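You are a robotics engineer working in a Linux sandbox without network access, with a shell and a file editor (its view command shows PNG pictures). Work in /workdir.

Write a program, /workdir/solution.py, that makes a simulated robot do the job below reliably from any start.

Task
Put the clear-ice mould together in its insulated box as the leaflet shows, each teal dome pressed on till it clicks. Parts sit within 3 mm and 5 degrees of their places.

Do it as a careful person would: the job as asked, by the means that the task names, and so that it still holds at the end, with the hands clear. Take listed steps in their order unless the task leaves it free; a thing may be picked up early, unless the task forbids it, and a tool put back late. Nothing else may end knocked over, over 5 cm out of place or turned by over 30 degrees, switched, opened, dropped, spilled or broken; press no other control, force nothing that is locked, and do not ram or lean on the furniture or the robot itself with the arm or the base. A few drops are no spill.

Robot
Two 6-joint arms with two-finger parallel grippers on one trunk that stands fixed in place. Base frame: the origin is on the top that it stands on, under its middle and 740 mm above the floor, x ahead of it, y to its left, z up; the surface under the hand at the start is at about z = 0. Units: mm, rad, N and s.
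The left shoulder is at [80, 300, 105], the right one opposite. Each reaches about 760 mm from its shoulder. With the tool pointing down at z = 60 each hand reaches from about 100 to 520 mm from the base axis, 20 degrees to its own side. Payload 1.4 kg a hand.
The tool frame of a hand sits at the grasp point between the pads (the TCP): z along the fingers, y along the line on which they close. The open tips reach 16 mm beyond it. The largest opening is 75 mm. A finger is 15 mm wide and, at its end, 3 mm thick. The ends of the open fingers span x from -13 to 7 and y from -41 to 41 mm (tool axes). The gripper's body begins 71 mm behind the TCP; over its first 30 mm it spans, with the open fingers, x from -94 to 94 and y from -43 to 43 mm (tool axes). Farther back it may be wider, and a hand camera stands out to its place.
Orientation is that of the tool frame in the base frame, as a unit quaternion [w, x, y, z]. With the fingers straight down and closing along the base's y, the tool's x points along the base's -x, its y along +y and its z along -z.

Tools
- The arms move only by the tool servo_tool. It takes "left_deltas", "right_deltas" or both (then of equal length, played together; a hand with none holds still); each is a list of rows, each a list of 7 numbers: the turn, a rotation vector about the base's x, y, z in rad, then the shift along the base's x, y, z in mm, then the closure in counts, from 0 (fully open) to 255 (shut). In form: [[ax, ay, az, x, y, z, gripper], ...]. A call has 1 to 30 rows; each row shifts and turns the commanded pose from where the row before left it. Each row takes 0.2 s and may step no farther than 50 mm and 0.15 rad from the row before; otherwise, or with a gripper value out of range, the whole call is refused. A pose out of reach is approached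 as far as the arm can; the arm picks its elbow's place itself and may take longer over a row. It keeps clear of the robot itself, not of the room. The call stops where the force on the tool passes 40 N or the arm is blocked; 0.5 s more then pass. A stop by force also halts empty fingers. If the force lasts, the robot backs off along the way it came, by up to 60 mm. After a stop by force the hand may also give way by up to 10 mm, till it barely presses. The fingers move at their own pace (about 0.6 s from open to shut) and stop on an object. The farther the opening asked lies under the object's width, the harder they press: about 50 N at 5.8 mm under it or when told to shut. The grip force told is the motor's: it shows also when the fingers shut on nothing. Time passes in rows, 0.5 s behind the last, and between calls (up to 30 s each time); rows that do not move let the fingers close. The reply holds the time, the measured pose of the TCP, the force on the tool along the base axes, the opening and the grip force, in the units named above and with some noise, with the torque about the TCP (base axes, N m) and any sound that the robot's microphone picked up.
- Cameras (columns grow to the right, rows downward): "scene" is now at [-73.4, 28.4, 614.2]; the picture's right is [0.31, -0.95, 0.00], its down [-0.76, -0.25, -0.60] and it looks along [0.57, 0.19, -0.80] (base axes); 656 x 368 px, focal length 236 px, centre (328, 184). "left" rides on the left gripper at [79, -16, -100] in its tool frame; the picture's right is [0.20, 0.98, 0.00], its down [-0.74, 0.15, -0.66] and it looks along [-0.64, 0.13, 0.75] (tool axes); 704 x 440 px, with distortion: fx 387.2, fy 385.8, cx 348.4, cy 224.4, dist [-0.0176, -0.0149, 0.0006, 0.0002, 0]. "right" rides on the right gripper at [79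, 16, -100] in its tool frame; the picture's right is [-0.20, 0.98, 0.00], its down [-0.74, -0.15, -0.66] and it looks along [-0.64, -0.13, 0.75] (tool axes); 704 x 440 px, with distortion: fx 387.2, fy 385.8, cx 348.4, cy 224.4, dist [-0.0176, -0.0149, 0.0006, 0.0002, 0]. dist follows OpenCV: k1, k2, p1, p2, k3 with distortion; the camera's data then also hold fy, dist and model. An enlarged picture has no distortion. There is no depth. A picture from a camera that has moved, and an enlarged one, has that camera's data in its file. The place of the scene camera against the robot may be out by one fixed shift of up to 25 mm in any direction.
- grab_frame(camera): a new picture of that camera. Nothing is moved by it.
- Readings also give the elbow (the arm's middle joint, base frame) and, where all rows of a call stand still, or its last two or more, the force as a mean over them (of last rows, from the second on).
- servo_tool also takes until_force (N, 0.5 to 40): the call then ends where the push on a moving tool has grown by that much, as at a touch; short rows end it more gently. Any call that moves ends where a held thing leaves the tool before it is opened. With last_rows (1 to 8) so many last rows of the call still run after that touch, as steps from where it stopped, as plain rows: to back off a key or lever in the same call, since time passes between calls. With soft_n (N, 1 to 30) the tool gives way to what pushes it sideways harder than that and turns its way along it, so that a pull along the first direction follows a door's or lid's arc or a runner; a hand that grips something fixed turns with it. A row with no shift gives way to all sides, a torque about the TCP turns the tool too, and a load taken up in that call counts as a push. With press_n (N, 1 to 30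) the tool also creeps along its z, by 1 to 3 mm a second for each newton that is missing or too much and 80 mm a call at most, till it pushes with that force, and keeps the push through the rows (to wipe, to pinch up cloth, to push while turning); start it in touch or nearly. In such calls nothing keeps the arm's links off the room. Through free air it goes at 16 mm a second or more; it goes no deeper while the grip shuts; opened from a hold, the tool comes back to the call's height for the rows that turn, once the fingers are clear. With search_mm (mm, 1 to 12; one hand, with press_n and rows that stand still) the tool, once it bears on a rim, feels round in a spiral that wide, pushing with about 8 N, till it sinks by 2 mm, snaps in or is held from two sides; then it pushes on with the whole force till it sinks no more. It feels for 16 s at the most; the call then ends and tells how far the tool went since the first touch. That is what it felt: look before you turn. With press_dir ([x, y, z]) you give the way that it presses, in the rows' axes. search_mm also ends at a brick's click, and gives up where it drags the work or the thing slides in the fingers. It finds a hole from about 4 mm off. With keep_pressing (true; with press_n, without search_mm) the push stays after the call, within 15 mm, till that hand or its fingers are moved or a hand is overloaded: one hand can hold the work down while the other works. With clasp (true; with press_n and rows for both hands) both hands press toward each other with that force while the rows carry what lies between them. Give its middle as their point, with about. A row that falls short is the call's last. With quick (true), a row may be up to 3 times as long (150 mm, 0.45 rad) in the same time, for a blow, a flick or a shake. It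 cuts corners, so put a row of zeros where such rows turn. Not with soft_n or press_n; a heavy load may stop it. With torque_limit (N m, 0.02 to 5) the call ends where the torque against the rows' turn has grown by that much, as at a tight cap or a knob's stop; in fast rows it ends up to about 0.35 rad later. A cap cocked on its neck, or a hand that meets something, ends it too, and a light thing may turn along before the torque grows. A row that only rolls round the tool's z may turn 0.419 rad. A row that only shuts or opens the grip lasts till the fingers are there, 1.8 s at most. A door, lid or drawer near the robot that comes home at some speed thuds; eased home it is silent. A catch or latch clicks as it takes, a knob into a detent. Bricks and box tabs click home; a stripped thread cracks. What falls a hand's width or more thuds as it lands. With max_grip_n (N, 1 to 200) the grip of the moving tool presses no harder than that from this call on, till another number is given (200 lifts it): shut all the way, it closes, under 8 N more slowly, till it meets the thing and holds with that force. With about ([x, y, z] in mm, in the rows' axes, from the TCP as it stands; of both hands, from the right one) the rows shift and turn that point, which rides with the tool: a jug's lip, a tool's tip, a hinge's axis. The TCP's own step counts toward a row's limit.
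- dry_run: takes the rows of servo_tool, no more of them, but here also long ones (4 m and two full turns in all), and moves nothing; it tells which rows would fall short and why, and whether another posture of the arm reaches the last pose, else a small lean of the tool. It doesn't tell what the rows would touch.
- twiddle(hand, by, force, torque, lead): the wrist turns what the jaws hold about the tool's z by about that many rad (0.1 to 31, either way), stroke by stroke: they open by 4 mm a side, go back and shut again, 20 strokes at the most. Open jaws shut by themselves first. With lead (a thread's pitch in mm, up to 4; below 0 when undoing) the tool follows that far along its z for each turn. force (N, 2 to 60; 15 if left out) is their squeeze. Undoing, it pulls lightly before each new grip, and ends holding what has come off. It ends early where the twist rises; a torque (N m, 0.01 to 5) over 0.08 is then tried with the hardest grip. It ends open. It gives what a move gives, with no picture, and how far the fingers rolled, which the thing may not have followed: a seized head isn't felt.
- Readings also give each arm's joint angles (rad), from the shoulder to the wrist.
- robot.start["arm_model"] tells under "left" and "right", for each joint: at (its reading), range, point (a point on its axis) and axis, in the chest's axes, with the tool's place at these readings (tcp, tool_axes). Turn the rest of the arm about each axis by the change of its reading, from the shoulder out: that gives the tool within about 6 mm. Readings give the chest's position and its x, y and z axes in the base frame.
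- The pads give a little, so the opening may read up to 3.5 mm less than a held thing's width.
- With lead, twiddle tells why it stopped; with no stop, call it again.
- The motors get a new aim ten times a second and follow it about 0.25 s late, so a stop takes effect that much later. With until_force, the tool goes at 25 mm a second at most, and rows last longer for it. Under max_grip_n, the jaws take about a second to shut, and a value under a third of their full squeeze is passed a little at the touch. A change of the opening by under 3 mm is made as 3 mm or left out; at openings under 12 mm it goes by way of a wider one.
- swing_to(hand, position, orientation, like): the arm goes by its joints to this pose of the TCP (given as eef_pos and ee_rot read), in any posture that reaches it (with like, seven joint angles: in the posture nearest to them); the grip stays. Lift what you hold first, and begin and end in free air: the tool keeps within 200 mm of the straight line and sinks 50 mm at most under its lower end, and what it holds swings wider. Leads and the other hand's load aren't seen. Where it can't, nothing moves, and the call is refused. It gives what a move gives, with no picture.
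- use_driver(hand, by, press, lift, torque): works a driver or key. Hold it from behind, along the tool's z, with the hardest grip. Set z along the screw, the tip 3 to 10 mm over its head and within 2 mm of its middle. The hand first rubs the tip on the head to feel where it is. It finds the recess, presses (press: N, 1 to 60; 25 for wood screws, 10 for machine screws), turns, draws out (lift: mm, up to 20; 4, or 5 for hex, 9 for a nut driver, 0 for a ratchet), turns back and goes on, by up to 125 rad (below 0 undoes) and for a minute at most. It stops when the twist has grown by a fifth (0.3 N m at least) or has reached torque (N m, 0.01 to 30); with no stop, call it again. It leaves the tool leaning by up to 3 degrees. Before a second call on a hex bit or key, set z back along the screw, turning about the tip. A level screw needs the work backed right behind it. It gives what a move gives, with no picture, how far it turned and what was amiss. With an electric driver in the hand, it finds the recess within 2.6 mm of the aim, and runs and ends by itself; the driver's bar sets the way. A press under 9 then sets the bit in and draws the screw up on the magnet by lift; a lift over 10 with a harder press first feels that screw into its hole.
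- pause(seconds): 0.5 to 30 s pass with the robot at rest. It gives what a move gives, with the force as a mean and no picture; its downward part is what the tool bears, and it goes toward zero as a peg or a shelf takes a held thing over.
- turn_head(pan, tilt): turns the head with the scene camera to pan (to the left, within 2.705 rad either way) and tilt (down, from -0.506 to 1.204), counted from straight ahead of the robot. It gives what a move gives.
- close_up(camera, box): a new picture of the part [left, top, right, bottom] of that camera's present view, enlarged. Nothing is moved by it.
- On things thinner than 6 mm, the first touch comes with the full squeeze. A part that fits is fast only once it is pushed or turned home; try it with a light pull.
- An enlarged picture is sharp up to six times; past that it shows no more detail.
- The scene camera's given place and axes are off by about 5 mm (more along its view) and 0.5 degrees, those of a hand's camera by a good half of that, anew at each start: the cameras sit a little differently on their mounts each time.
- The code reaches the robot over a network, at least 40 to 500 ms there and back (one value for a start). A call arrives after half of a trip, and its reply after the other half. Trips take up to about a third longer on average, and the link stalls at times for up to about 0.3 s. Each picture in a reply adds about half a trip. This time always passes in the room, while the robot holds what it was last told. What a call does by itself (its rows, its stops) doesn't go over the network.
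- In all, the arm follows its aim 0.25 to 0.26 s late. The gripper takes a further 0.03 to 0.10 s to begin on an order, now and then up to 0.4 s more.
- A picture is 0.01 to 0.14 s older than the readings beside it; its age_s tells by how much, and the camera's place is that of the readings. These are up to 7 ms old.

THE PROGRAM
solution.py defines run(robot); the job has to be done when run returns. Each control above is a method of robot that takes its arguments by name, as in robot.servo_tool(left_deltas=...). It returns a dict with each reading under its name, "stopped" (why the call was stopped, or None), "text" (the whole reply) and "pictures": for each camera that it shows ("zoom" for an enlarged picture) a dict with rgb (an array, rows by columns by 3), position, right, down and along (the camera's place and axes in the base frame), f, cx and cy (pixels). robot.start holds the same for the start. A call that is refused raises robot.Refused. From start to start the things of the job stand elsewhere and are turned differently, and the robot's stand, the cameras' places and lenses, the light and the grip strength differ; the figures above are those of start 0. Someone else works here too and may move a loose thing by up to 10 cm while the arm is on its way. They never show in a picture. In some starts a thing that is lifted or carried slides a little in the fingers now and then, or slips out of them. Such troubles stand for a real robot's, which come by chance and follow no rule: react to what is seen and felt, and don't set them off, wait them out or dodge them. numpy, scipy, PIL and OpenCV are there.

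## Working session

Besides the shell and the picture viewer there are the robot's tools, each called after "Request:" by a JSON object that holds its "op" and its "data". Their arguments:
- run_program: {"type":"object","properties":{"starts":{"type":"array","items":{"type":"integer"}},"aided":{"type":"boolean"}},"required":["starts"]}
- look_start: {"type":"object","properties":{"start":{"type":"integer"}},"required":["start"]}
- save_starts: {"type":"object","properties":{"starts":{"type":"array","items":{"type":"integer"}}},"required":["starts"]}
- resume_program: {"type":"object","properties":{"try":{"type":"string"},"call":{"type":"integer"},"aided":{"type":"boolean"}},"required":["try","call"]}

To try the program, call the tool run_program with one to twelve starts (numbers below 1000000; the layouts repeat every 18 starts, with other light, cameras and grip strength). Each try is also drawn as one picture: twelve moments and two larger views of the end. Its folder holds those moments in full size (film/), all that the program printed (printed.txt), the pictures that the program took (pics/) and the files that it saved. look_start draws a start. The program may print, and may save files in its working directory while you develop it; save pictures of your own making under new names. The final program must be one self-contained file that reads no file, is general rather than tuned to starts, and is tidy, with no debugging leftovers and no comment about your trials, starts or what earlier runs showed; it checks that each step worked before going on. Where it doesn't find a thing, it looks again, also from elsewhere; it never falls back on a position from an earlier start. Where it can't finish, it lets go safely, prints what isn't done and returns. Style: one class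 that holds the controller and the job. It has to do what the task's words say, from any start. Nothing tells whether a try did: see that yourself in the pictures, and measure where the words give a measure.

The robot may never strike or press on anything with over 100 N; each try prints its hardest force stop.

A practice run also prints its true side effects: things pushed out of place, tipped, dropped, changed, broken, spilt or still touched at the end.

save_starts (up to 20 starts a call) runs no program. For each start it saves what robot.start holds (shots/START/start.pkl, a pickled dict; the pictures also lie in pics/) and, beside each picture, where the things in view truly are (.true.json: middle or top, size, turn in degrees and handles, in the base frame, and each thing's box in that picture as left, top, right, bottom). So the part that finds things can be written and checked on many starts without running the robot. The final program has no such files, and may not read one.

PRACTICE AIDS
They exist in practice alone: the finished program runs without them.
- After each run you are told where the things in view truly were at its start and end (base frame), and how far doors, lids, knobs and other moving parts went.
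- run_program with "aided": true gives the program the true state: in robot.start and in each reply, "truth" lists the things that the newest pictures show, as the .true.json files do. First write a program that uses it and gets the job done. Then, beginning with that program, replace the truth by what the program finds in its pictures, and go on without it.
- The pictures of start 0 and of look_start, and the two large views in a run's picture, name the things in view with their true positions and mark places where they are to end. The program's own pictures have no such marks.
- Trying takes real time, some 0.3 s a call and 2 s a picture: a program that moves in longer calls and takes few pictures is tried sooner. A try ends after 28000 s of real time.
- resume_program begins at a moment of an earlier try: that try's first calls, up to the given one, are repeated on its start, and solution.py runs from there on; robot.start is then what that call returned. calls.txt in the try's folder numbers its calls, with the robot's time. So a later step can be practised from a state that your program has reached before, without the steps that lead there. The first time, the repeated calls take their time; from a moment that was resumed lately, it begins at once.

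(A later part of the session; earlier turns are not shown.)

```bash
cd /workdir; sed -n 420,861p src/e_job.py
```

```text
                strain = np.maximum(strain, self.strain(hand, q + yielding(hand, q, -12 * Z))) + np.maximum(PRESS - hardest_press(hand, q), 0) / 4
            fine = np.isfinite(strain)
            crowding, clutter = self.crowding(hand, q[fine], obstacles, kind.release if tight else kind.opening)
            strain[fine] += np.where(crowding < 1, 3 * crowding, np.inf) + 4.5 * clutter
            cost[i] = np.maximum(cost[i], strain)
        for failed in (tool for h, tool in self.setbacks if h == hand):
            cost += (norm((tools - failed)[:, :3, 3]) < 30) * (1.5 + 2 * (norm((tools - failed)[:, :3, :3].reshape(-1, 9)) < .4))
        cost += tilt ** 2 / 2 + 2 * np.maximum(tilt - .55, 0)
        return cost.reshape(len(kind.turns), -1) + (apply(kind.grips, [PAD])[:, 0, 0] / 90) ** 2

    def in_box(self, T):
        return outside(apply(inv(self.box.T), T[:3, 3]), *BOX.footprint) < 0

    # ------------------------------------------------------------ moving

    def send(self, hand, path, force=0 * Z):
        """Leads the joints through a path. A moving joint's aim runs ahead of it by its friction, and further if it
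        has stalled; the others are relieved. With a force, the aims lie beyond by as much as the joints yield to it."""
        arm, rows = self.arms[hand], []
        last, lead, aim = arm.q, arm.aim - arm.q - DROOP, arm.q + DROOP
        for q in [*path, path[-1]]:
            way = np.sign(q - last) * (np.abs(q - last) > DEAD_BAND)
            friction = FRICTION + LOAD_FRICTION * np.abs(gravity_load(*forward(hand, q)))
            lead = np.where(way, way * (friction + .8 * np.clip(lead * way - friction, 0, .8 * friction)), lead)
            aim, last = np.where(way, q + DROOP + lead, aim), np.where(way, q, last)
            T = forward(hand, np.clip(aim + yielding(hand, q, force), arm.low + .012, arm.high - .012))[0]
            turn, step = rotvec(T @ inv(arm.command)), T[:3, 3] - arm.command[:3, 3]
            n = int(max(norm(turn) / .145, norm(step) / 48)) + 1
            turn, step = np.round(turn / n, 4), np.round(step / n, 1)       # as finely as the robot takes them
            rows += [[*turn.tolist(), *step.tolist()]] * n
            arm.command, arm.aim, arm.parked = pose(rot(n * turn) @ arm.command[:3, :3], arm.command[:3, 3] + n * step), aim, None
        return self.play(hand, rows)

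    def play(self, hand, rows, **options):
        """Plays rows of turns and shifts, and tells whether they all ran."""
        arm = self.arms[hand]
        rows = [row + [int(round(255 * (1 - arm.opening / 75)))] for row in rows]
        for i in range(0, len(rows), 30):
            reply = self.robot.servo_tool(**{hand + '_deltas': rows[i:i + 30]}, **options)
            self.clicks += 'snap' in reply['text'] or 'click' in reply['text']
            if not self.read(reply):
                break
        if arm.load and arm.gap < max(arm.load.kind.width - 6, 1.5):
            raise InterruptedError(f'the {arm.load.kind.name} has slipped out')
        return not reply['stopped']

    def glide(self, hand, goal, step=15.):
        """Moves the tool along a straight line. Where that is out of reach, the shoulder joint alone gives it the height."""
        arm, start = self.arms[hand], self.tool(hand)
        turn, way = rotvec(goal @ inv(start)), goal[:3, 3] - start[:3, 3]
        n = int(max(norm(way) / step, norm(turn) / step * 200, np.abs(self.postures(hand, goal) - arm.q).max() / .06)) + 1
        s = np.linspace(0, 1, n + 1)
        path = self.postures(hand, pose(rot(np.outer(s, turn)) @ start[:3, :3], start[:3, 3] + np.outer(s, way)))
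        fine = np.flatnonzero((self.margins(hand, path, .1) > .012).all(1) | (s == 0))
        near = fine[np.abs(s[:, None] - s[fine]).argmin(1)]
        self.send(hand, raised(hand, path[near], (s - s[near]) * way[2])[1:])

    def travel(self, hand, goal, opening=None):
        """Moves the arm by its joints, and tells whether it got there."""
        arm = self.arms[hand]
        for lifts in (LIFTS, LIFTS[3:]):
            self.anchor(hand)
            path = self.path(hand, goal, lifts, max(arm.gap, opening or 0))
            arm.opening = opening or arm.opening
            self.send(hand, path)
            if np.abs(arm.q - goal).max() < .08:
                self.anchor(hand)
                return True
        return False

    def path(self, hand, goal, lifts, gap):
        """The postures on the way to a goal, raised by as much as gives the arm room."""
        arm = self.arms[hand]
        s = np.linspace(0, 1, 61)[:, None]
        along, up = smooth((s - .12) / .76), smooth(np.minimum(s, 1 - s) / .3)
        obstacles, best = self.obstacles(), (np.inf, None)
        for lift in lifts:
            path = np.clip(arm.q + along * (goal - arm.q) - up * np.r_[0, lift, 0, 0, 0], arm.low + .02, arm.high - .02)
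            T = forward(hand, path)[0]
            pace = np.max([norm(np.diff(T[:, :3, 3], axis=0)) / 38, norm(np.diff(path, axis=0)) / .15,
                           norm(np.diff(T[:, :3, :3], axis=0).reshape(-1, 9)) / .17], 0) + 1e-6
            crowding = self.crowding(hand, path[1:], obstacles, gap, 20, arm.load).max(0)
            cost = pace @ (1 + 40 * crowding ** 2) + 1000 * np.maximum(crowding - .9, 0).sum() + 10 * np.maximum(110 - wrist_reach(hand, path), 0).sum()
            if cost < best[0]:
                best = cost, path, np.r_[0, pace.cumsum()]
        _, path, pace = best
        n = int(pace[-1]) + 4
        speed = np.minimum(np.minimum(np.arange(1, n + 1) / 2.5, np.arange(n, 0, -1) ** 1.5 / 8), 1)
        at = speed.cumsum() / speed.sum() * pace[-1]
        return np.stack([np.interp(at, pace, joint) for joint in path.T], 1)

    def park(self, *hands, posture=0):
        for hand in hands:
            if self.arms[hand].parked != posture and self.travel(hand, PARKS[posture] * (SIDE[hand], 1, 1, 1, 1, 1)):
                self.arms[hand].parked = posture

    def anchor(self, hand):
        """Makes the robot's command known, by giving it outright."""
        arm = self.arms[hand]
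        if not arm.anchored:
            aim = raised(hand, arm.q, 15)
            T = forward(hand, aim)[0]
            with suppress(self.robot.Refused):
                reply = self.robot.swing_to(hand=hand, position=T[:3, 3].tolist(),
                                            orientation=np.roll(Rotation.from_matrix(T[:3, :3]).as_quat(), 1).tolist())
                arm.command, arm.aim, arm.anchored = T, aim, True
                self.read(reply)

    def line_up(self, hand, goal, points, slack, tries=6):
        """Brings points that ride on the tool to where they are at the goal. The fine work is done by the wrist, and by
        the shoulder for the height, as the big joints move in jerks. Tells whether the points were there already."""
        arm = self.arms[hand]
        for n in range(tries):
            at = apply(self.tool(hand), points)
            miss = apply(goal, points) - at
            rise = miss[:, 2].mean() * (abs(miss[:, 2].mean()) > 2.2)
            if norm(miss[:, :2]).max() < slack and not rise:
                return n == 0
            if norm(miss[:, :2].mean(0)) > 4.5 and n < 2:
                self.glide(hand, goal, 4)
                continue
            _, pivots, axes = forward(hand, arm.q)
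            J = np.cross(axes[3:], at[:, None] - pivots[3:])[..., :2].transpose(0, 2, 1).reshape(-1, 3)
            wrist = np.linalg.solve(J.T @ J + 15 ** 2 * np.eye(3), J.T @ miss[:, :2].ravel())
            self.send(hand, [raised(hand, arm.q, .8 * rise) + np.r_[0, 0, 0, .9 * wrist]])
        return False

    def grip(self, hand, opening, **options):
        self.arms[hand].opening = opening
        self.play(hand, [[0.] * 6] * (7 if opening == 0 else 3), **options)

    # ------------------------------------------------------------ handling a part

    def take_hold(self, hand, part, hold):
        """Goes to a part by sight and closes the fingers on it. Tells whether they hold it."""
        kind, arm = part.kind, self.arms[hand]
        opening = kind.release if self.in_box(part.T) else kind.opening
        self.park(other_hand(hand))
        if not self.travel(hand, self.postures(hand, backed(part.T @ hold, 70, kind.foot)), opening):
            return False
        for back, least in ((28, .7 if lean(part.T) > .3 else .5), (0, .4)):
            self.loosen(part, on_table(part, 3, .06 if kind.round else .015), level(part.T))
            if not self.look(hand, part, least=least)[-1]:
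                self.glide(hand, backed(part.T @ hold, 70, kind.foot))
                return False
            if back == 0:
                self.line_up(hand, backed(part.T @ hold, 28, kind.foot), [PAD], 2.5)
            self.glide(hand, backed(part.T @ hold, back, kind.foot), 8)
        self.line_up(hand, part.T @ hold, [PAD] if kind.round else [PAD - 30 * X, PAD + 30 * X], .8, 4)
        miss = inv(self.tool(hand) @ shift(PAD)) @ part.T @ hold @ shift(PAD)
        if norm(miss[:3, 3]) < 7:
            self.grip(hand, 0, max_grip_n=kind.squeeze)
        if not kind.width - 3.8 < arm.gap < kind.width + 2:
            self.grip(hand, opening)
            self.glide(hand, backed(self.tool(hand), 70, kind.foot))
            return False
        if kind.holes or kind.round and not self.in_box(part.T):
            self.cleared += [apply(part.T, (x, 0, 0)) * (1, 1, 0) for x in kind.holes or [0]]
        T = shift(PAD) @ pose(spin(Y, rotvec(miss)[1]), miss[:3, 3] * (1, 0, 1)) @ shift(-PAD) @ inv(hold)
        part.hand, arm.load = hand, part
        self.reset(part, T, GRIP_DOUBT, inv(T) @ shift(PAD))
        return True

    def lift(self, hand):
        start = self.tool(hand)
        self.glide(hand, backed(start, 18, True), 6)
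        self.glide(hand, backed(start, 70, self.arms[hand].load.kind.foot))

    def seat_pose(self, seat):
        """A seat's pose. Round parts stand upright in theirs."""
        T = seat.on.T @ seat.T
        return T if seat.on is self.box else pose(self.box.T[:3, :3], T[:3, 3])

    def marks(self, seat):
        """What a seat is sighted by: the box and the parts that carry the seat."""
        if seat.on is self.box:
            return [self.box] + [b for b in self.bodies if b.kind is LONG and b.seat and b.seat is not seat]
        return self.marks(seat.on.seat)[:1] + self.marks(seat.on.seat)[1:] * (seat.on.kind is not DECK) + [seat.on]

    def put(self, hand, part, seat, turn):
        """Brings the held part over its seat, lines it up by sight and lowers it. Tells whether it went home."""
        kind, (gate, drop) = part.kind, seat.route[0]

        def aim(T, height=0):
            return self.tool_model(hand, raised(hand, self.postures(hand, self.seat_pose(seat) @ T @ turn @ inv(part.T)), height))

        if not self.travel(hand, self.postures(hand, backed(aim(gate, drop), 20))):
            return False
        clicks = self.clicks
        for _ in range(3):
            self.loosen(part, SLIDE_DOUBT, inv(part.T) @ shift(PAD))
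            seen = np.full(2, not seat.final)
            for n in range(5):
                if not kind.round and n < 2:
                    seen |= self.look('scene', self.box, part)
                seen |= self.look(hand, *self.marks(seat), part)
                if self.line_up(hand, aim(gate, drop), self.keys(part), kind.slack) and n:
                    break
            if seen.all() and self.lower(hand, part, seat.route, aim) or kind is DOME and self.clicks > clicks:
                return True
            self.glide(hand, aim(gate, drop + 8), 8)
            self.anchor(hand)
            self.unsettle()
        return False

    def keys(self, part):
        """The ends of a held part's foot, in the tool's frame."""
        return apply(part.T, np.outer((-1, 1), X) * part.kind.footprint[0])

    def lower(self, hand, part, route, aim):
        """Follows a part's route. It is sunk by the shoulder joint alone, which moves it straight down."""
        arm = self.arms[hand]
        for n, (T, drop) in enumerate(route):
            if n:
                self.glide(hand, aim(T, drop), 3)
            if n and drop:
                self.line_up(hand, aim(T, drop), self.keys(part), part.kind.slack, 4)
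            for force in (0, 0, 4, 8, None):
                above = self.where(part)[2, 3] - (aim(T) @ part.T)[2, 3]
                if above < (part.kind.fall - .5 if force else 1.5) or force is None:
                    break
                self.send(hand, raised(hand, arm.q, -np.linspace(0, above + 1, int(above / 3) + 2)[1:]), -force * Z)
            if above > part.kind.fall:
                return False
        return True

    def press(self, hand, clicks):
        """Presses a dome on, harder step by step, till one more click has been heard."""
        arm = self.arms[hand]
        start = arm.q
        for force in np.linspace(6, min(PRESS, hardest_press(hand, start)), 8):
            if self.clicks > clicks or not self.send(hand, [raised(hand, start, -8)], -force * Z):
                break
        self.send(hand, [arm.q], -4 * Z)
        return self.clicks > clicks

    def let_go(self, hand):
        """Takes the push off the held part, opens the fingers and draws back."""
        arm = self.arms[hand]
        part, arm.load = arm.load, None
        T, part.hand = self.where(part), None
        self.reset(part, T, np.r_[.03, .03, .01, 2, 2, 2.5])
        self.send(hand, [arm.q])
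        self.grip(hand, part.kind.release)
        start = self.tool(hand)
        self.glide(hand, backed(start, 24, part.kind.foot), 8)
        self.glide(hand, backed(start, 70, part.kind.foot))

    def in_place(self, part):
        off, (a, b, _) = inv(self.seat_pose(part.seat)) @ part.T, part.kind.footprint
        points = corners((-a, a), (-b, b), [part.kind.height / 2])
        return norm(apply(off, points) - points).max() < 3 and lean(off) < np.radians(5)

    def seated(self, part, seat, hand=None):
        """Tells by sight whether a part sits in its seat: with the hand that has put it there and from the head, and in
        doubt with each hand again. One that is not to be seen there has to be looked for."""
        self.attach(part, seat)
        last = None
        for cameras in ([hand, 'scene'] if hand else ['scene'], ['left'], ['right']):
            self.unsettle()
            seen = False
            for camera in cameras:
                if camera == 'scene':
                    self.park(*SIDE)
                if 'scene' in cameras or self.view(camera, part.T[:3, 3], 230):
                    seen |= self.look(camera, *self.marks(seat), part, least=.6)[-1]
            if seen and self.in_place(part):
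                return True
            last = part.T if seen else last
        part.T = part.seat = None
        if last is not None:
            self.reset(part, last, UNSEATED_DOUBT / 2)
        return False

    # ------------------------------------------------------------ planning

    def ratings(self, kind, T, obstacles, route=None):
        return np.array([self.rate(hand, kind, T, obstacles, route) for hand in SIDE])

    def transfer(self, part, seat, take, put):
        """The best hand and hold to bring a part to a seat, from the ratings of both places."""
        both, turns = take.min(1) + put.min(1), part.kind.turns
        h, g = np.unravel_index(both.argmin(), both.shape)
        first, second = turns[take[h, :, g].argmin()], turns[put[h, :, g].argmin()]
        return Record(part=part, seat=seat, hand=list(SIDE)[h], cost=both[h, g], hold=first @ part.kind.grips[g], turn=second @ inv(first))

    def resting_place(self, kind, T):
        return Record(on=self.box, T=inv(self.box.T) @ T, route=[(level(T) @ shift(2 * kind.foot * Z) @ inv(level(T)), 12), (np.eye(4), 0)], final=False)

    def detour(self, part, take, put):
        """The moves to places from which a part can go on to its seat: along its groove, or where the table is cleared."""
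        kind, obstacles, places, moves = part.kind, self.obstacles(part), [], []
        if kind is SHORT and not self.in_box(part.T):
            shares = (.4, 1, 2)[:1 if self.loose(SHORT)[1:] else 3]
            places = [[part.T @ shift((inv(part.T) @ self.holder)[0, 3] * share * X)] for share in shares]
        if kind.round:
            spots = [p for p in self.cleared if all(norm(b.T[:2, 3] - p[:2]) > 70 for b in self.bodies if b.T is not None)]
            same = np.eye(4) if self.in_box(part.T) else shift(part.T[:3, 3] * (-1, -1, 0)) @ part.T
            places = [shift(p) @ np.array(rest) for p in spots for rest in kind.rests + [[same]]]
        for poses in places:
            seat, again = self.resting_place(kind, poses[0]), [self.ratings(kind, T, obstacles) for T in poses]
            move = self.transfer(part, seat, take, again[0])
            move.cost += min(self.transfer(part, seat, again[-1], put).cost, put.min() + 5 * DETOUR) + DETOUR
            moves.append(move)
        return moves

    def plan(self, kind, seats):
        """Chooses the next move: the hardest seat first, and with it the part that leaves the best for the rest."""
        parts = self.loose(kind)
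        stray = next((p for p in parts if self.in_box(p.T)), None)
        if stray:
            parts, seats = [stray], [min(seats, key=lambda s: norm((self.seat_pose(s) - stray.T)[:3, 3]))]
        poses = [self.seat_pose(s) for s in seats]
        take = [self.ratings(kind, p.T, self.obstacles(p)) for p in parts]
        put = [self.ratings(kind, T, self.obstacles(stray), kind.route) for T in poses]
        last = [self.ratings(kind, T, self.obstacles(stray, [(kind, o) for o in poses if o is not T]), kind.route).min() for T in poses]
        first = int(np.argmax(np.minimum(last, 50) + [1e-3 * b.min() for b in put]))
        moves = {(i, j): self.transfer(p, s, take[i], put[j]) for i, p in enumerate(parts) for j, s in enumerate(seats)}
        shares = [(order[first], first, sum(min(moves[i, j].cost, 12) * (1 + .2 * (j == first)) for j, i in enumerate(order) if i < len(parts)))
                  for order in permutations(range(max(len(parts), len(seats))), len(seats)) if order[first] < len(parts)]
        ranked = [s[:2] for s in sorted(shares, key=lambda s: s[2])] + sorted(moves, key=lambda pair: moves[pair].cost)
        for i, j in dict.fromkeys(ranked):
            detours = self.detour(parts[i], take[i], put[j]) if moves[i, j].cost > DETOUR + 3 else []
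            best = min([moves[i, j]] + detours, key=lambda move: move.cost)
            if np.isfinite(best.cost):
                return best
        raise RuntimeError(f'no hand can bring a {kind.name} to its place')

    # ------------------------------------------------------------ the job

    def carry(self, move):
        """Makes one move. A part that does not go in is put back, and a hold that failed is rated worse from then on."""
        hand, part, seat, kind = move.hand, move.part, move.seat, move.part.kind
        origin = part.T
        if not self.take_hold(hand, part, move.hold):
            self.setbacks.append((hand, origin @ move.hold))
            part.T = None
            if kind is LONG:
                self.forget(SHORT, LONG)
            elif kind.fallen:
                self.search(self.shoot(hand), kind)
            if self.in_box(origin) and seat.final:
                self.check(move)
            return
        origin, clicks = self.where(part), self.clicks
        if kind.foot and not seat.final:
            self.glide(hand, shift((self.seat_pose(seat) - origin)[:3, 3] + 2 * Z) @ self.tool(hand), 6)
            return self.let_go(hand)
        self.lift(hand)
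        home = self.put(hand, part, seat, move.turn)
        if not home:
            self.put(hand, part, self.resting_place(kind, origin), np.eye(4))
        clicked = home and kind is DOME and seat.final and self.press(hand, clicks)
        self.let_go(hand)
        if clicked:
            part.seat = seat
        elif seat.final and (home or self.in_box(origin)):
            self.check(move)
        elif kind.fallen:
            part.T = None
        if seat.final and not part.seat:
            self.setbacks.append((hand, self.seat_pose(seat) @ move.turn @ move.hold))

    def check(self, move):
        """Looks whether the part of a move sits in its seat. A dome that has not clicked still counts as loose."""
        if self.seated(move.part, move.seat, move.hand) and move.part.kind is DOME:
            move.part.seat = None

    def empty_seats(self):
        """The steps that are still to be done, in their order, each with its empty seats."""
        steps = []
        for kind, carrier, places in STEPS:
            seats = [Record(on=b, T=T, route=kind.route, final=True) for b in self.bodies if b.kind is carrier and (b.seat or b is self.box)
                     for T in places if not any(p.seat and p.seat.on is b and np.allclose(p.seat.T, T) for p in self.bodies)]
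            steps += [(kind, seats)] * bool(seats)
        return steps

    def survey(self):
        """Finds the box, calibrates both arms on it, and finds the parts."""
        for hand in SIDE:
            self.calibrate_camera(picture(hand, self.robot.start['pictures'][hand]))
        self.keep_overview('start', picture('scene', self.robot.start['pictures']['scene']))
        self.find(BOX)
        if self.missing(BOX):
            raise RuntimeError('the box was not found')
        self.box = self.loose(BOX)[0]
        self.calibrate_arm('right')
        self.calibrate_arm('left')
        self.find(SHORT, LONG, DECK, CUP, DOME, VENT, spots=())

    def inspect(self):
        """With the hands clear, checks that the vents, which lie loosely on top of it all, are still in their places."""
        for part in self.riders(self.box):
            if part.kind is VENT:
                self.seated(part, part.seat)

    def next_move(self, kind, seats):
        """With the arms parked, finds the parts of a kind, chooses a move and sights its seat from the head."""
        kinds = [SHORT] * (kind is LONG) + [kind]
        self.find(*kinds, postures=1, spots=())
        if not self.loose(kind):
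            self.forget(*kinds)
            self.find(*kinds)
        if not self.loose(kind):
            raise RuntimeError(f'a {kind.name} was not found')
        self.park(*SIDE)
        move = self.plan(kind, seats)
        self.unsettle()
        self.look('scene', *self.marks(move.seat))
        return move

    def assemble(self):
        for _ in range(MOVES):
            if not self.empty_seats():
                self.inspect()
            if not self.empty_seats():
                return
            move = self.next_move(*self.empty_seats()[0])
            try:
                self.carry(move)
            except InterruptedError:
                move.part.T = move.part.hand = self.arms[move.hand].load = None
                self.glide(move.hand, backed(self.tool(move.hand), 60, True))
                if move.seat.final:
                    self.check(move)
        raise RuntimeError('too many moves have failed')

    def run(self):
        try:
            self.survey()
            self.assemble()
        except (RuntimeError, self.robot.Refused) as error:
            print(f'Stopped: {error}.')
        for kind, _, _ in STEPS:
            left = kind.count - sum(b.kind is kind and b.seat is not None for b in self.bodies)
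            if left:
                print(f'Not in place: {left} x {kind.name}')
        self.park(*SIDE)


def run(robot):
    MouldBuilder(robot).run()
```

```bash
cd /workdir; cat dev/mk.py dev/tail.py dev/x_drop.py dev/sum.sh dev/ed.py
```

```text
"""mk.py [stop=kind] [resume=path] [final]"""
import sys,glob,zlib,base64
o=dict(a.split('=') if '=' in a else (a,1) for a in sys.argv[1:])
s=''.join(open(f).read() for f in sorted(glob.glob('/workdir/src/[a-z]_*.py')))
if 'final' not in o:
    res=base64.b64encode(zlib.compress(open(o['resume'],'rb').read())).decode() if 'resume' in o else ''
    s+='\nSTOP=%r\nRESUME=%r\n'%(o.get('stop',''),res)+open('/workdir/dev/tail.py').read()
    if 'extra' in o: s+=open(o['extra']).read()
compile(s,'solution.py','exec'); open('/workdir/solution.py','w').write(s)


# ======== dev harness
import pickle, time, traceback, copy, os, zlib, base64
np.set_printoptions(precision=1, suppress=True, linewidth=200)
import warnings; warnings.simplefilter('ignore')
LIMIT = 800
class Proxy:
    over = False
    def __init__(s, robot, job):
        s.r, s.job, s.n, s.start, s.Refused, s.t, s.truth = robot, job, 0, robot.start, robot.Refused, 0, {}
    def __getattr__(s, name):
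        def call(**kw):
            if s.n > LIMIT and not s.over:
                s.over = True; raise RuntimeError('dev call limit')
            r = getattr(s.r, name)(**kw); s.n += 1; s.t = r.get('time_s', s.t); s.last = r
            extra = [l for l in r['text'].split('\n') if l and not l.startswith(('time_s', 'left_', 'right_', 'chest', 'head pan', 'stops so far', 'left joints', 'right joints'))]
            if name in ('servo_tool', 'swing_to') and (extra or r['stopped']): s.job.note('  !!', name, r['stopped'], ' / '.join(extra)[:300])
            if 'truth' in r and name in ('grab_frame', 'close_up'): s.truth = r['truth']
            return r
        return call
def brief(T):
    return '(%.1f %.1f %.1f|%.1f %.1f %.1f)' % (*T[:3, 3], *np.degrees(Rotation.from_matrix(T[:3, :3]).as_euler('xyz')))
class Dev(MouldBuilder):
    def __init__(s, robot):
        s.f = open('log.txt', 'w'); s.moves = []; s.k = 0; s.t0 = time.time(); s.drawn = None
        p = Proxy(robot, s)
        if RESUME:
            s.robot = p; st = pickle.loads(zlib.decompress(base64.b64decode(RESUME))); s.restore(st); s.read(robot.start)
        else: super().__init__(p)
    def note(s, *a):
        print('[%d %.0f]' % (s.robot.n, s.robot.t), *a, file=s.f, flush=True)
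    def state(s):
        st = copy.deepcopy({k: v for k, v in s.__dict__.items() if k not in ('f', 'moves', 'k', 't0', 'robot', 'drawn', 'overviews', 'clutter', 'fits')}, {id(k): k.name for k in (BOX, *[x[0] for x in STEPS])})
        st['overviews'] = {k: Record(**{**v.__dict__, 'rgb': None, 'planes': {}, 'arms': []}) for k, v in s.overviews.items() if k == 'start'}
        return st
    def restore(s, st):
        kinds = {k.name: k for k in (BOX, *[x[0] for x in STEPS])}
        for b in st['bodies']: b.kind = kinds[b.kind]
        s.__dict__.update(st); s.clutter = np.full((1, 1, 1), 1e3); s.map_clutter = lambda: None
    def send(s, hand, path, force=0 * Z):
        a = s.arms[hand]; q0 = a.q.copy(); r = super().send(hand, path, force)
        cq = inverse(hand, a.command); e = forward(hand, a.q)[0][:3, 3] - forward(hand, path[-1])[0][:3, 3]
        s.moves.append(dict(n=s.robot.n, hand=hand, q0=q0, path=np.array(path), q=a.q.copy(), cmd=cq, force=force if force.any() else None, F=a.force))
        s.note('    move', hand[0], len(path), brief(s.where(a.load)) if a.load else 'z %.1f' % s.tool(hand)[2, 3], 'e', e, 'eq', np.round((a.q - path[-1]) * 1e3).astype(int), 'F', np.round(a.force).astype(int), 'gap', a.gap, '' if not force.any() else 'push %.0f' % norm(force))
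        return r
    def flush(s):
        if s.drawn: cv2.imwrite('o%03d.jpg' % s.drawn[2], s.drawn[1][..., ::-1], [1, 90])
    def save(s, pic, body):
        if not s.drawn or s.drawn[0] is not pic:
            s.flush(); s.k += 1; s.drawn = (pic, pic.rgb.copy(), s.k)
            cv2.imwrite('p%03d.png' % s.k, pic.rgb[..., ::-1])
        if body.index and not os.path.exists('s%03d_%d.pkl' % (s.k, body.index.start)):
            pickle.dump((s.state(), Record(**{**pic.__dict__, 'rgb': None, 'planes': {}}), [b is body for b in s.bodies].index(True)), open('s%03d_%d.pkl' % (s.k, body.index.start), 'wb'))
    def mark(s, f, r):
        for p, h in zip(f.trace.uv, f.trace.hit): cv2.circle(s.drawn[1], tuple(np.round(p).astype(int).tolist()), 1, ((0, 255, 0) if r else (255, 255, 0)) if h else (255, 0, 0), 1)
    fits = None
    def fit(s, pic, body, *a):
        s.save(pic, body); f = super().fit(pic, body, *a)
        if s.fits is None: s.note('  o%03d' % s.k, pic.camera, body.kind.name, 'trial %.2f hits %d of %d' % (f.share, f.hits, f.points), brief(f.T) if f.share else '')
        else: s.fits.append(f)
        return f
    def take_in(s, f, *a):
        if s.fits is None: s.note('  FOUND', brief(f.T)); s.mark(f, True)
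        else: f.taken = True
        super().take_in(f, *a)
    def track(s, pic, body, *a, **k):
        s.fits = []; r = super().track(pic, body, *a, **k); fits, s.fits = s.fits, None
        f = next((g for g in fits if hasattr(g, 'taken')), fits[0])
        if f.share: s.mark(f, r)
        name = getattr(body.kind, 'name', 'fingers')
        s.note('  o%03d' % s.k, pic.camera, name, 'held' if body.hand else '', ('OK' if f is fits[0] else 'WIDE') if r else 'FAIL', '/'.join('%.2f' % g.share for g in fits), '%d of %d' % (f.hits, f.points), 'u2 %.1f d %s %s' % (f.u @ f.u, np.degrees(f.root @ f.u)[:3], (f.root @ f.u)[3:]) if f.share else '', brief(s.where(body)) if r and body.index else '')
        return r
    def map_clutter(s):
        super().map_clutter(); np.save('clutter%d.npy' % s.robot.n, s.clutter.astype(np.float16))
    def grip(s, hand, opening, **o):
        z = s.tool(hand)[2, 3]; super().grip(hand, opening, **o); s.note('    grip', opening, 'gap', s.arms[hand].gap, 'dz %.1f' % (s.tool(hand)[2, 3] - z))
    def plan(s, kind, seats):
        pickle.dump(s.state(), open('state_%d.pkl' % s.robot.n, 'wb'))
        if kind.name == STOP: raise RuntimeError('dev stop')
        p = super().plan(kind, seats)
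        s.note('PLAN', kind.name, p.hand, 'tilt %.0f' % np.degrees(np.arccos(-(p.part.T @ p.hold)[2, 2])), 'grip', apply(p.hold, PAD), 'cost %.1f' % p.cost, brief(p.part.T), '->', brief(s.seat_pose(p.seat)))
        if not p.seat.final: s.note('NOTE detour')
        if lean(p.part.T) > .3: s.note('NOTE fallen')
        return p
    def seated(s, part, seat, hand=None):
        r = super().seated(part, seat, hand); o = part.T is not None and inv(s.seat_pose(seat)) @ part.T
        s.note('SEATED' if hand else 'INSPECT', r, '(%.1f %.1f %.1f|%.1f)' % (*o[:3, 3], np.degrees(lean(o))) if part.T is not None else 'unseen')
        return r
    def carry(s, m):
        try: return super().carry(m)
        except InterruptedError as e:
            s.note('NOTE SLIP', s.robot.n, brief(s.where(m.part))); raise
def _wrap(name):
    def f(s, *a, **k):
        r = getattr(super(Dev, s), name)(*a, **k); s.note(name.upper(), r)
        return r
    setattr(Dev, name, f)
for _n in ('take_hold', 'put', 'lower', 'press', 'survey', 'let_go'):
    if hasattr(MouldBuilder, _n): _wrap(_n)
def run(robot):
    j = Dev(robot)
    if RESUME: j.survey = lambda: None
    try: j.run()
    except Exception:
        j.note(traceback.format_exc()); print(traceback.format_exc()[-200:])
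    j.flush(); pickle.dump(j.moves, open('moves.pkl', 'wb'))
    print('calls', j.robot.n, 'robot s', j.robot.t, 'real s', round(time.time() - j.t0), 'MB', __import__('resource').getrusage(0).ru_maxrss // 1024)

class Dropper(Dev):
    cut = None
    def play(s, hand, rows, **o):
        arm = s.arms[hand]
        if s.cut is None or not arm.load: return super().play(hand, rows, **o)
        k, s.cut = s.cut, None
        wide = int(255 * (1 - min(75, arm.load.kind.width + 10) / 75))
        s.read(s.robot.servo_tool(**{hand + '_deltas': [(r if k >= 0 else [0.] * 6) + [255 if i < k else wide] for i, r in enumerate(rows[:max(k, 0) + 3])]}))
        arm.opening = min(75, arm.load.kind.width + 10); arm.command, arm.aim, arm.anchored = forward(hand, arm.q)[0], arm.q, False
        s.note('NOTE DROP', k, brief(s.where(arm.load)))
        raise InterruptedError
def run(robot):
    j = Dropper(robot); rng = np.random.default_rng(int(robot.start['left_eef_pos'][0] * 10)); j.survey(); out = []
    first = [LONG, SHORT][::1 if rng.random() < .5 else -1]
    for n, kind in enumerate(first + [CUP, DOME, CUP, DOME, DECK]):
        try:
            seat = Record(on=j.box, T={'long baffle': STEPS[0][2][0], 'short baffle': STEPS[1][2][0], 'deck': STEPS[2][2][0]}.get(kind.name, shift((0, 0, 70))), route=kind.route, final=True)
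            j.park(*SIDE); m = j.plan(kind, [seat])
            if not j.take_hold(m.hand, m.part, m.hold): continue
            origin = j.where(m.part); j.lift(m.hand); j.cut = k = int(rng.choice([-1, 1, 2, 3, 4, 5, 6]))
            try: j.put(m.hand, m.part, seat, m.turn)
            except InterruptedError: pass
            m.part.hand = j.arms[m.hand].load = None; m.part.T = origin
            j.glide(m.hand, backed(j.tool(m.hand), 60, True)); j.park(*SIDE)
            pic = j.enlarge(j.overviews['start'], m.part, margin=70); m.part.T = None
            cv2.imwrite('d%d_%s_%d.png' % (n, kind.name[:4], k), pic.rgb[..., ::-1]); out.append((n, kind.name, k, origin, j.robot.truth))
        except RuntimeError as e: j.note('NOTE', e)
    j.flush(); pickle.dump(out, open('drops.pkl', 'wb'))
#!/bin/bash
# compact per-part summary of a run
for d in /workdir/runs/$1*; do echo "== $(basename $d)"; python3 - $d <<'P'
import sys,re
out=[];cur=''
for l in open(sys.argv[1]+'/log.txt'):
    m=re.match(r'\[(\d+) (\d+)\] +(.*)',l)
    if not m:
        if 'Error' in l: cur+=' '+l.strip()
        continue
    n,t,s=m.groups()
    if s.startswith('PLAN'):
        out.append(cur); g=re.match(r'PLAN (.*) (left|right) tilt (\S+)',s); cur='%s %s %s%s:'%(n,g[1][:5].strip(),g[2][0],g[3])
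    elif s.startswith('TAKE_HOLD F'): cur+=' nopick'
    elif s.startswith('LOWER F'): cur+=' LOWER-F@'+n
    elif s.startswith('PRESS F'): cur+=' PRESS-F@'+n
    elif s.startswith('SEATED'): cur+=' '+s[7:].replace('True ','').replace('-0.0','0').replace('0.0','0')
    elif s.startswith('!!'): snd=re.search(r'heard: ([^/]*)',s); cur+=' !'+(snd[1].strip() if snd else '')+(s[14:75] if not s.startswith('!! servo_tool None heard') else ''); want=bool(snd)
    elif s.startswith('move') and 'push' in s and cur.endswith('snap'): cur+='@'+s.split('push ')[1]
    elif s.startswith('INSPECT F'): cur+=' '+s
    elif s.startswith('NOTE'): cur+=' '+s[5:]
out.append(cur+' end@%s %ss'%(n,t)); print('\n'.join(out[1:]))
P
done
A,B,C,D,J,T=['/workdir/'+f for f in('src/a_kin.py','src/b_shapes.py','src/c_vision.py','src/d_parts.py','src/e_job.py','dev/tail.py')]
def sub(f,a,b,n=1):
    s=open(f).read(); assert s.count(a)>=1,(f,a); open(f,'w').write(s.replace(a,b) if n==0 else s.replace(a,b,n))
def cut(f,a,b,new):
    s=open(f).read(); i=s.index(a); j=s.index(b,i) if b else len(s); open(f,'w').write(s[:i]+new+s[j:])
```

```bash
cd /workdir; cat src/a_kin.py
```

```text
"""Puts the clear-ice mould together: long baffles, short baffles, deck, cups, domes and vents.

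Every part is found in the pictures, and its edges are fitted to a model of its shape. One Kalman filter holds
the places of the parts together with the errors of the arms and the cameras. Units: mm, rad and N.
"""
import time
from contextlib import suppress
from itertools import permutations
from types import SimpleNamespace as Record

import cv2
import numpy as np
from scipy import ndimage
from scipy.spatial import ConvexHull
from scipy.spatial.transform import Rotation

X, Y, Z = np.eye(3)


# ---------------------------------------------------------------- poses

def rot(vector):
    vector = np.asarray(vector, float)
    angle, K = norm(vector)[..., None, None] / np.pi, np.cross(np.eye(3), vector[..., None, :])
    return np.eye(3) + np.sinc(angle) * K + np.sinc(angle / 2) ** 2 / 2 * K @ K


def spin(axis, angle):
    return rot(np.multiply.outer(angle, axis))


def rotvec(T):
    return Rotation.from_matrix(T[:3, :3]).as_rotvec()


def pose(R=np.eye(3), p=(0, 0, 0)):
    T = np.zeros(np.broadcast_shapes(np.shape(R)[:-2], np.shape(p)[:-1]) + (4, 4))
    T[..., :3, :3], T[..., :3, 3], T[..., 3, 3] = R, p, 1
    return T


def shift(p):
    return pose(p=p)


def twist(x):
    return pose(rot(x[:3]), x[3:])


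def inv(T):
    return np.linalg.inv(T)


def apply(T, points):
    return np.asarray(points, float) @ np.swapaxes(T[..., :3, :3], -1, -2) + (T[..., None, :3, 3] if T.ndim > 2 else T[:3, 3])


def adjoint(T):
    R = T[:3, :3]
    return np.block([[R, np.zeros((3, 3))], [np.cross(T[:3, 3], R.T).T, R]])


def norm(v):
    return np.linalg.norm(v, axis=-1)


def unit(v):
    return np.asarray(v, float) / np.maximum(norm(v), 1e-9)[..., None]


def ortho(M):
    u, _, vt = np.linalg.svd(M)
    return u @ vt


def smooth(s):
    s = np.clip(s, 0, 1)
    return s * s * (3 - 2 * s)


def heading(T):
    return np.arctan2(T[1, 0], T[0, 0])


def lean(T):
    return np.arccos(np.clip(T[2, 2], -1, 1))


# ---------------------------------------------------------------- the arms

DOWN = np.diag([-1., 1, -1])
SIDE = {'left': 1, 'right': -1}
JOINT_ZERO = np.array([0, 0, 1, 1, 1, 0]) * np.pi / 2
JOINT_SIGN = {'left': np.array([-1, 1, 1, 1, 1, 1]), 'right': np.array([1, 1, 1, 1, -1, -1])}
JOINT_AXES = np.array([Z, Y, Y, Y, X, Z])
LINKS = np.array([[20, 0, 105], [0, 0, 264], [245, 0, 60], [0, 0, -74], [0, 0, 0], [-44, 0, -166.3]])
PAD = np.array([0, 0, 11.])                                     # where the pads take hold, in the tool's frame
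STIFFNESS = np.array([80e3, 80e3, 80e3, 10e3, 10e3, 10e3])      # N mm / rad
FRICTION = np.array([5.5, 6, 14, 12, 11, 9]) / 1000             # rad that a joint trails its command,
LOAD_FRICTION = np.array([0, 1.7, 0, 0, 0, 0]) / 1000           # and more for each N m that it bears
DROOP = np.array([0, -3, -3, 0, 0, 0]) / 1000


def other_hand(hand):
    return 'left' if hand == 'right' else 'right'


def camera_mount(hand):
    k = SIDE[hand]
    return pose(ortho([[.2026 * k, -.7384, -.6432], [.9793, .153 * k, .1328 * k], [0, -.6568, .7541]]), (78.7, -16.3 * k, -100))


def shoulder(hand):
    return np.array([60., 300 * SIDE[hand], 0])


def forward(hand, q):
    """The tool's pose, and a point on each joint's axis and that axis, for one posture or many."""
    R, p, points, axes = np.eye(3), shoulder(hand) + np.zeros(q.shape[:-1] + (1,)), [], []
    for j in range(6):
        R = R @ spin(JOINT_AXES[j], q[..., j])
        points.append(p)
        axes.append(R @ JOINT_AXES[j])
        p = p + R @ LINKS[j]
    return pose(R @ DOWN, p), np.stack(points, -2), np.stack(axes, -2)


def inverse(hand, T):
    """The joint angles for one tool pose or many; the elbow is straight where it is out of reach."""
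    R = T[..., :3, :3] @ DOWN
    wrist = T[..., :3, 3] - R @ LINKS[5] - shoulder(hand)
    pan = np.arctan2(wrist[..., 1], wrist[..., 0])
    M = spin(Z, -pan) @ R
    pitch = np.arctan2(M[..., 0, 2], M[..., 2, 2])
    out = norm(wrist[..., :2]) - LINKS[3, 2] * np.sin(pitch) - LINKS[0, 0]
    up = wrist[..., 2] - LINKS[3, 2] * np.cos(pitch) - LINKS[0, 2]
    upper, fore = norm(LINKS[1:3])
    bend = np.arccos(np.clip((out ** 2 + up ** 2 - upper ** 2 - fore ** 2) / (2 * upper * fore), -1, 1))
    lift = np.arctan2(out, up) - np.arctan2(fore * np.sin(bend), upper + fore * np.cos(bend))
    elbow = bend - np.arctan2(LINKS[2, 0], LINKS[2, 2])
    return np.stack([pan, lift, elbow, pitch - lift - elbow, -np.arcsin(np.clip(M[..., 1, 2], -1, 1)),
                     np.arctan2(M[..., 1, 0], M[..., 1, 1])], -1)


def tool_turn(azimuth, tilt):
    """Fingers down, then tilted to point toward the azimuth; they close along a level line."""
    return spin(Z, azimuth) @ spin(Y, -np.asarray(tilt)) @ DOWN


def gravity_load(T, points, axes):
    """The torque of the arm's weight on each joint, in N m."""
    centres = np.concatenate([(points[..., 1:3, :] + points[..., 2:4, :]) / 2, points[..., 4:5, :], apply(T, [(0, 0, -110)])], -2)
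    weights = np.triu(np.ones((6, 4)), -1) * [12, 10, 5, 9] / 1000
    levers = weights @ centres - weights.sum(1)[:, None] * points
    return (np.cross(levers, -Z) * axes).sum(-1)


def wrist_reach(hand, q):
    return ((forward(hand, q)[1][..., 4, :] - shoulder(hand)) * (spin(Z, q[..., 0]) @ X)).sum(-1)


def raised(hand, q, height):
    """The posture with the tool raised by the shoulder joint alone."""
    return q - np.multiply.outer(height / norm(forward(hand, q)[0][..., :2, 3] - forward(hand, q)[1][..., 1, :2]), np.eye(6)[1])


def yielding(hand, q, force):
    """How far the joints' command has to lie beyond the posture for the pads to push with this force."""
    T, points, axes = forward(hand, q)
    return np.cross(axes, apply(T, [PAD]) - points) @ force / STIFFNESS


def hardest_press(hand, q):
    """The downward force from which on the command would lie so far off that the arm counts as blocked."""
    give = forward(hand, q + yielding(hand, q, -20 * Z))[0][..., :3, 3] - forward(hand, q)[0][..., :3, 3]
    return 20 * 130 / norm(give)


def hand_spheres(hand, gap):
    """The gripper as spheres: centre in the tool's frame, radius, and the clearance that it would like."""
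    edges = [(5.7, 0, 16), (5.7, 2.6, 16), (-5.5, 0, 15.6), (-5.5, 2.6, 15.6), (5.8, 5, 2), (-18, 0, 1.4), (-18, 4, 1.4),
             (5.9, 0, -11.6), (5.9, 7.5, -11.6), (-30, 8, -16), (6.2, 12, -24), (6, 0, -30), (6, 18, -38), (-47, 0, -39), (-47, 20, -39)]
    fingers = [(x, k * (gap / 2 + y), z, .5, 2.5) for x, y, z in edges for k in (-1, 1)]
    roots = [(x, k * (gap / 2 + 18), -63, 17, 8) for x in (-6, -36, -66) for k in (-1, 1)]
    body = [(x, y, -96, 30, 12) for x in (-15, -70) for y in (-20, 20)] + [(-44, 0, -130, 42, 12), (-44, 0, -170, 46, 12)]
    camera = [(x, y * SIDE[hand], z, 10, 12) for x, z in ((90, -94), (101, -106), (68, -112), (38, -100)) for y in (-33, -16, 1)]
    return np.array(fingers + roots + body + camera)


def link_spheres(points):
    """The centres of spheres of 42 mm along the upper arm (the first four), the forearm and the wrist."""
    return np.stack([points[..., j, :] * (1 - t) + points[..., j + 1, :] * t for j in (1, 2) for t in (.25, .5, .75, 1)]
                    + [points[..., 4, :]], -2)
```

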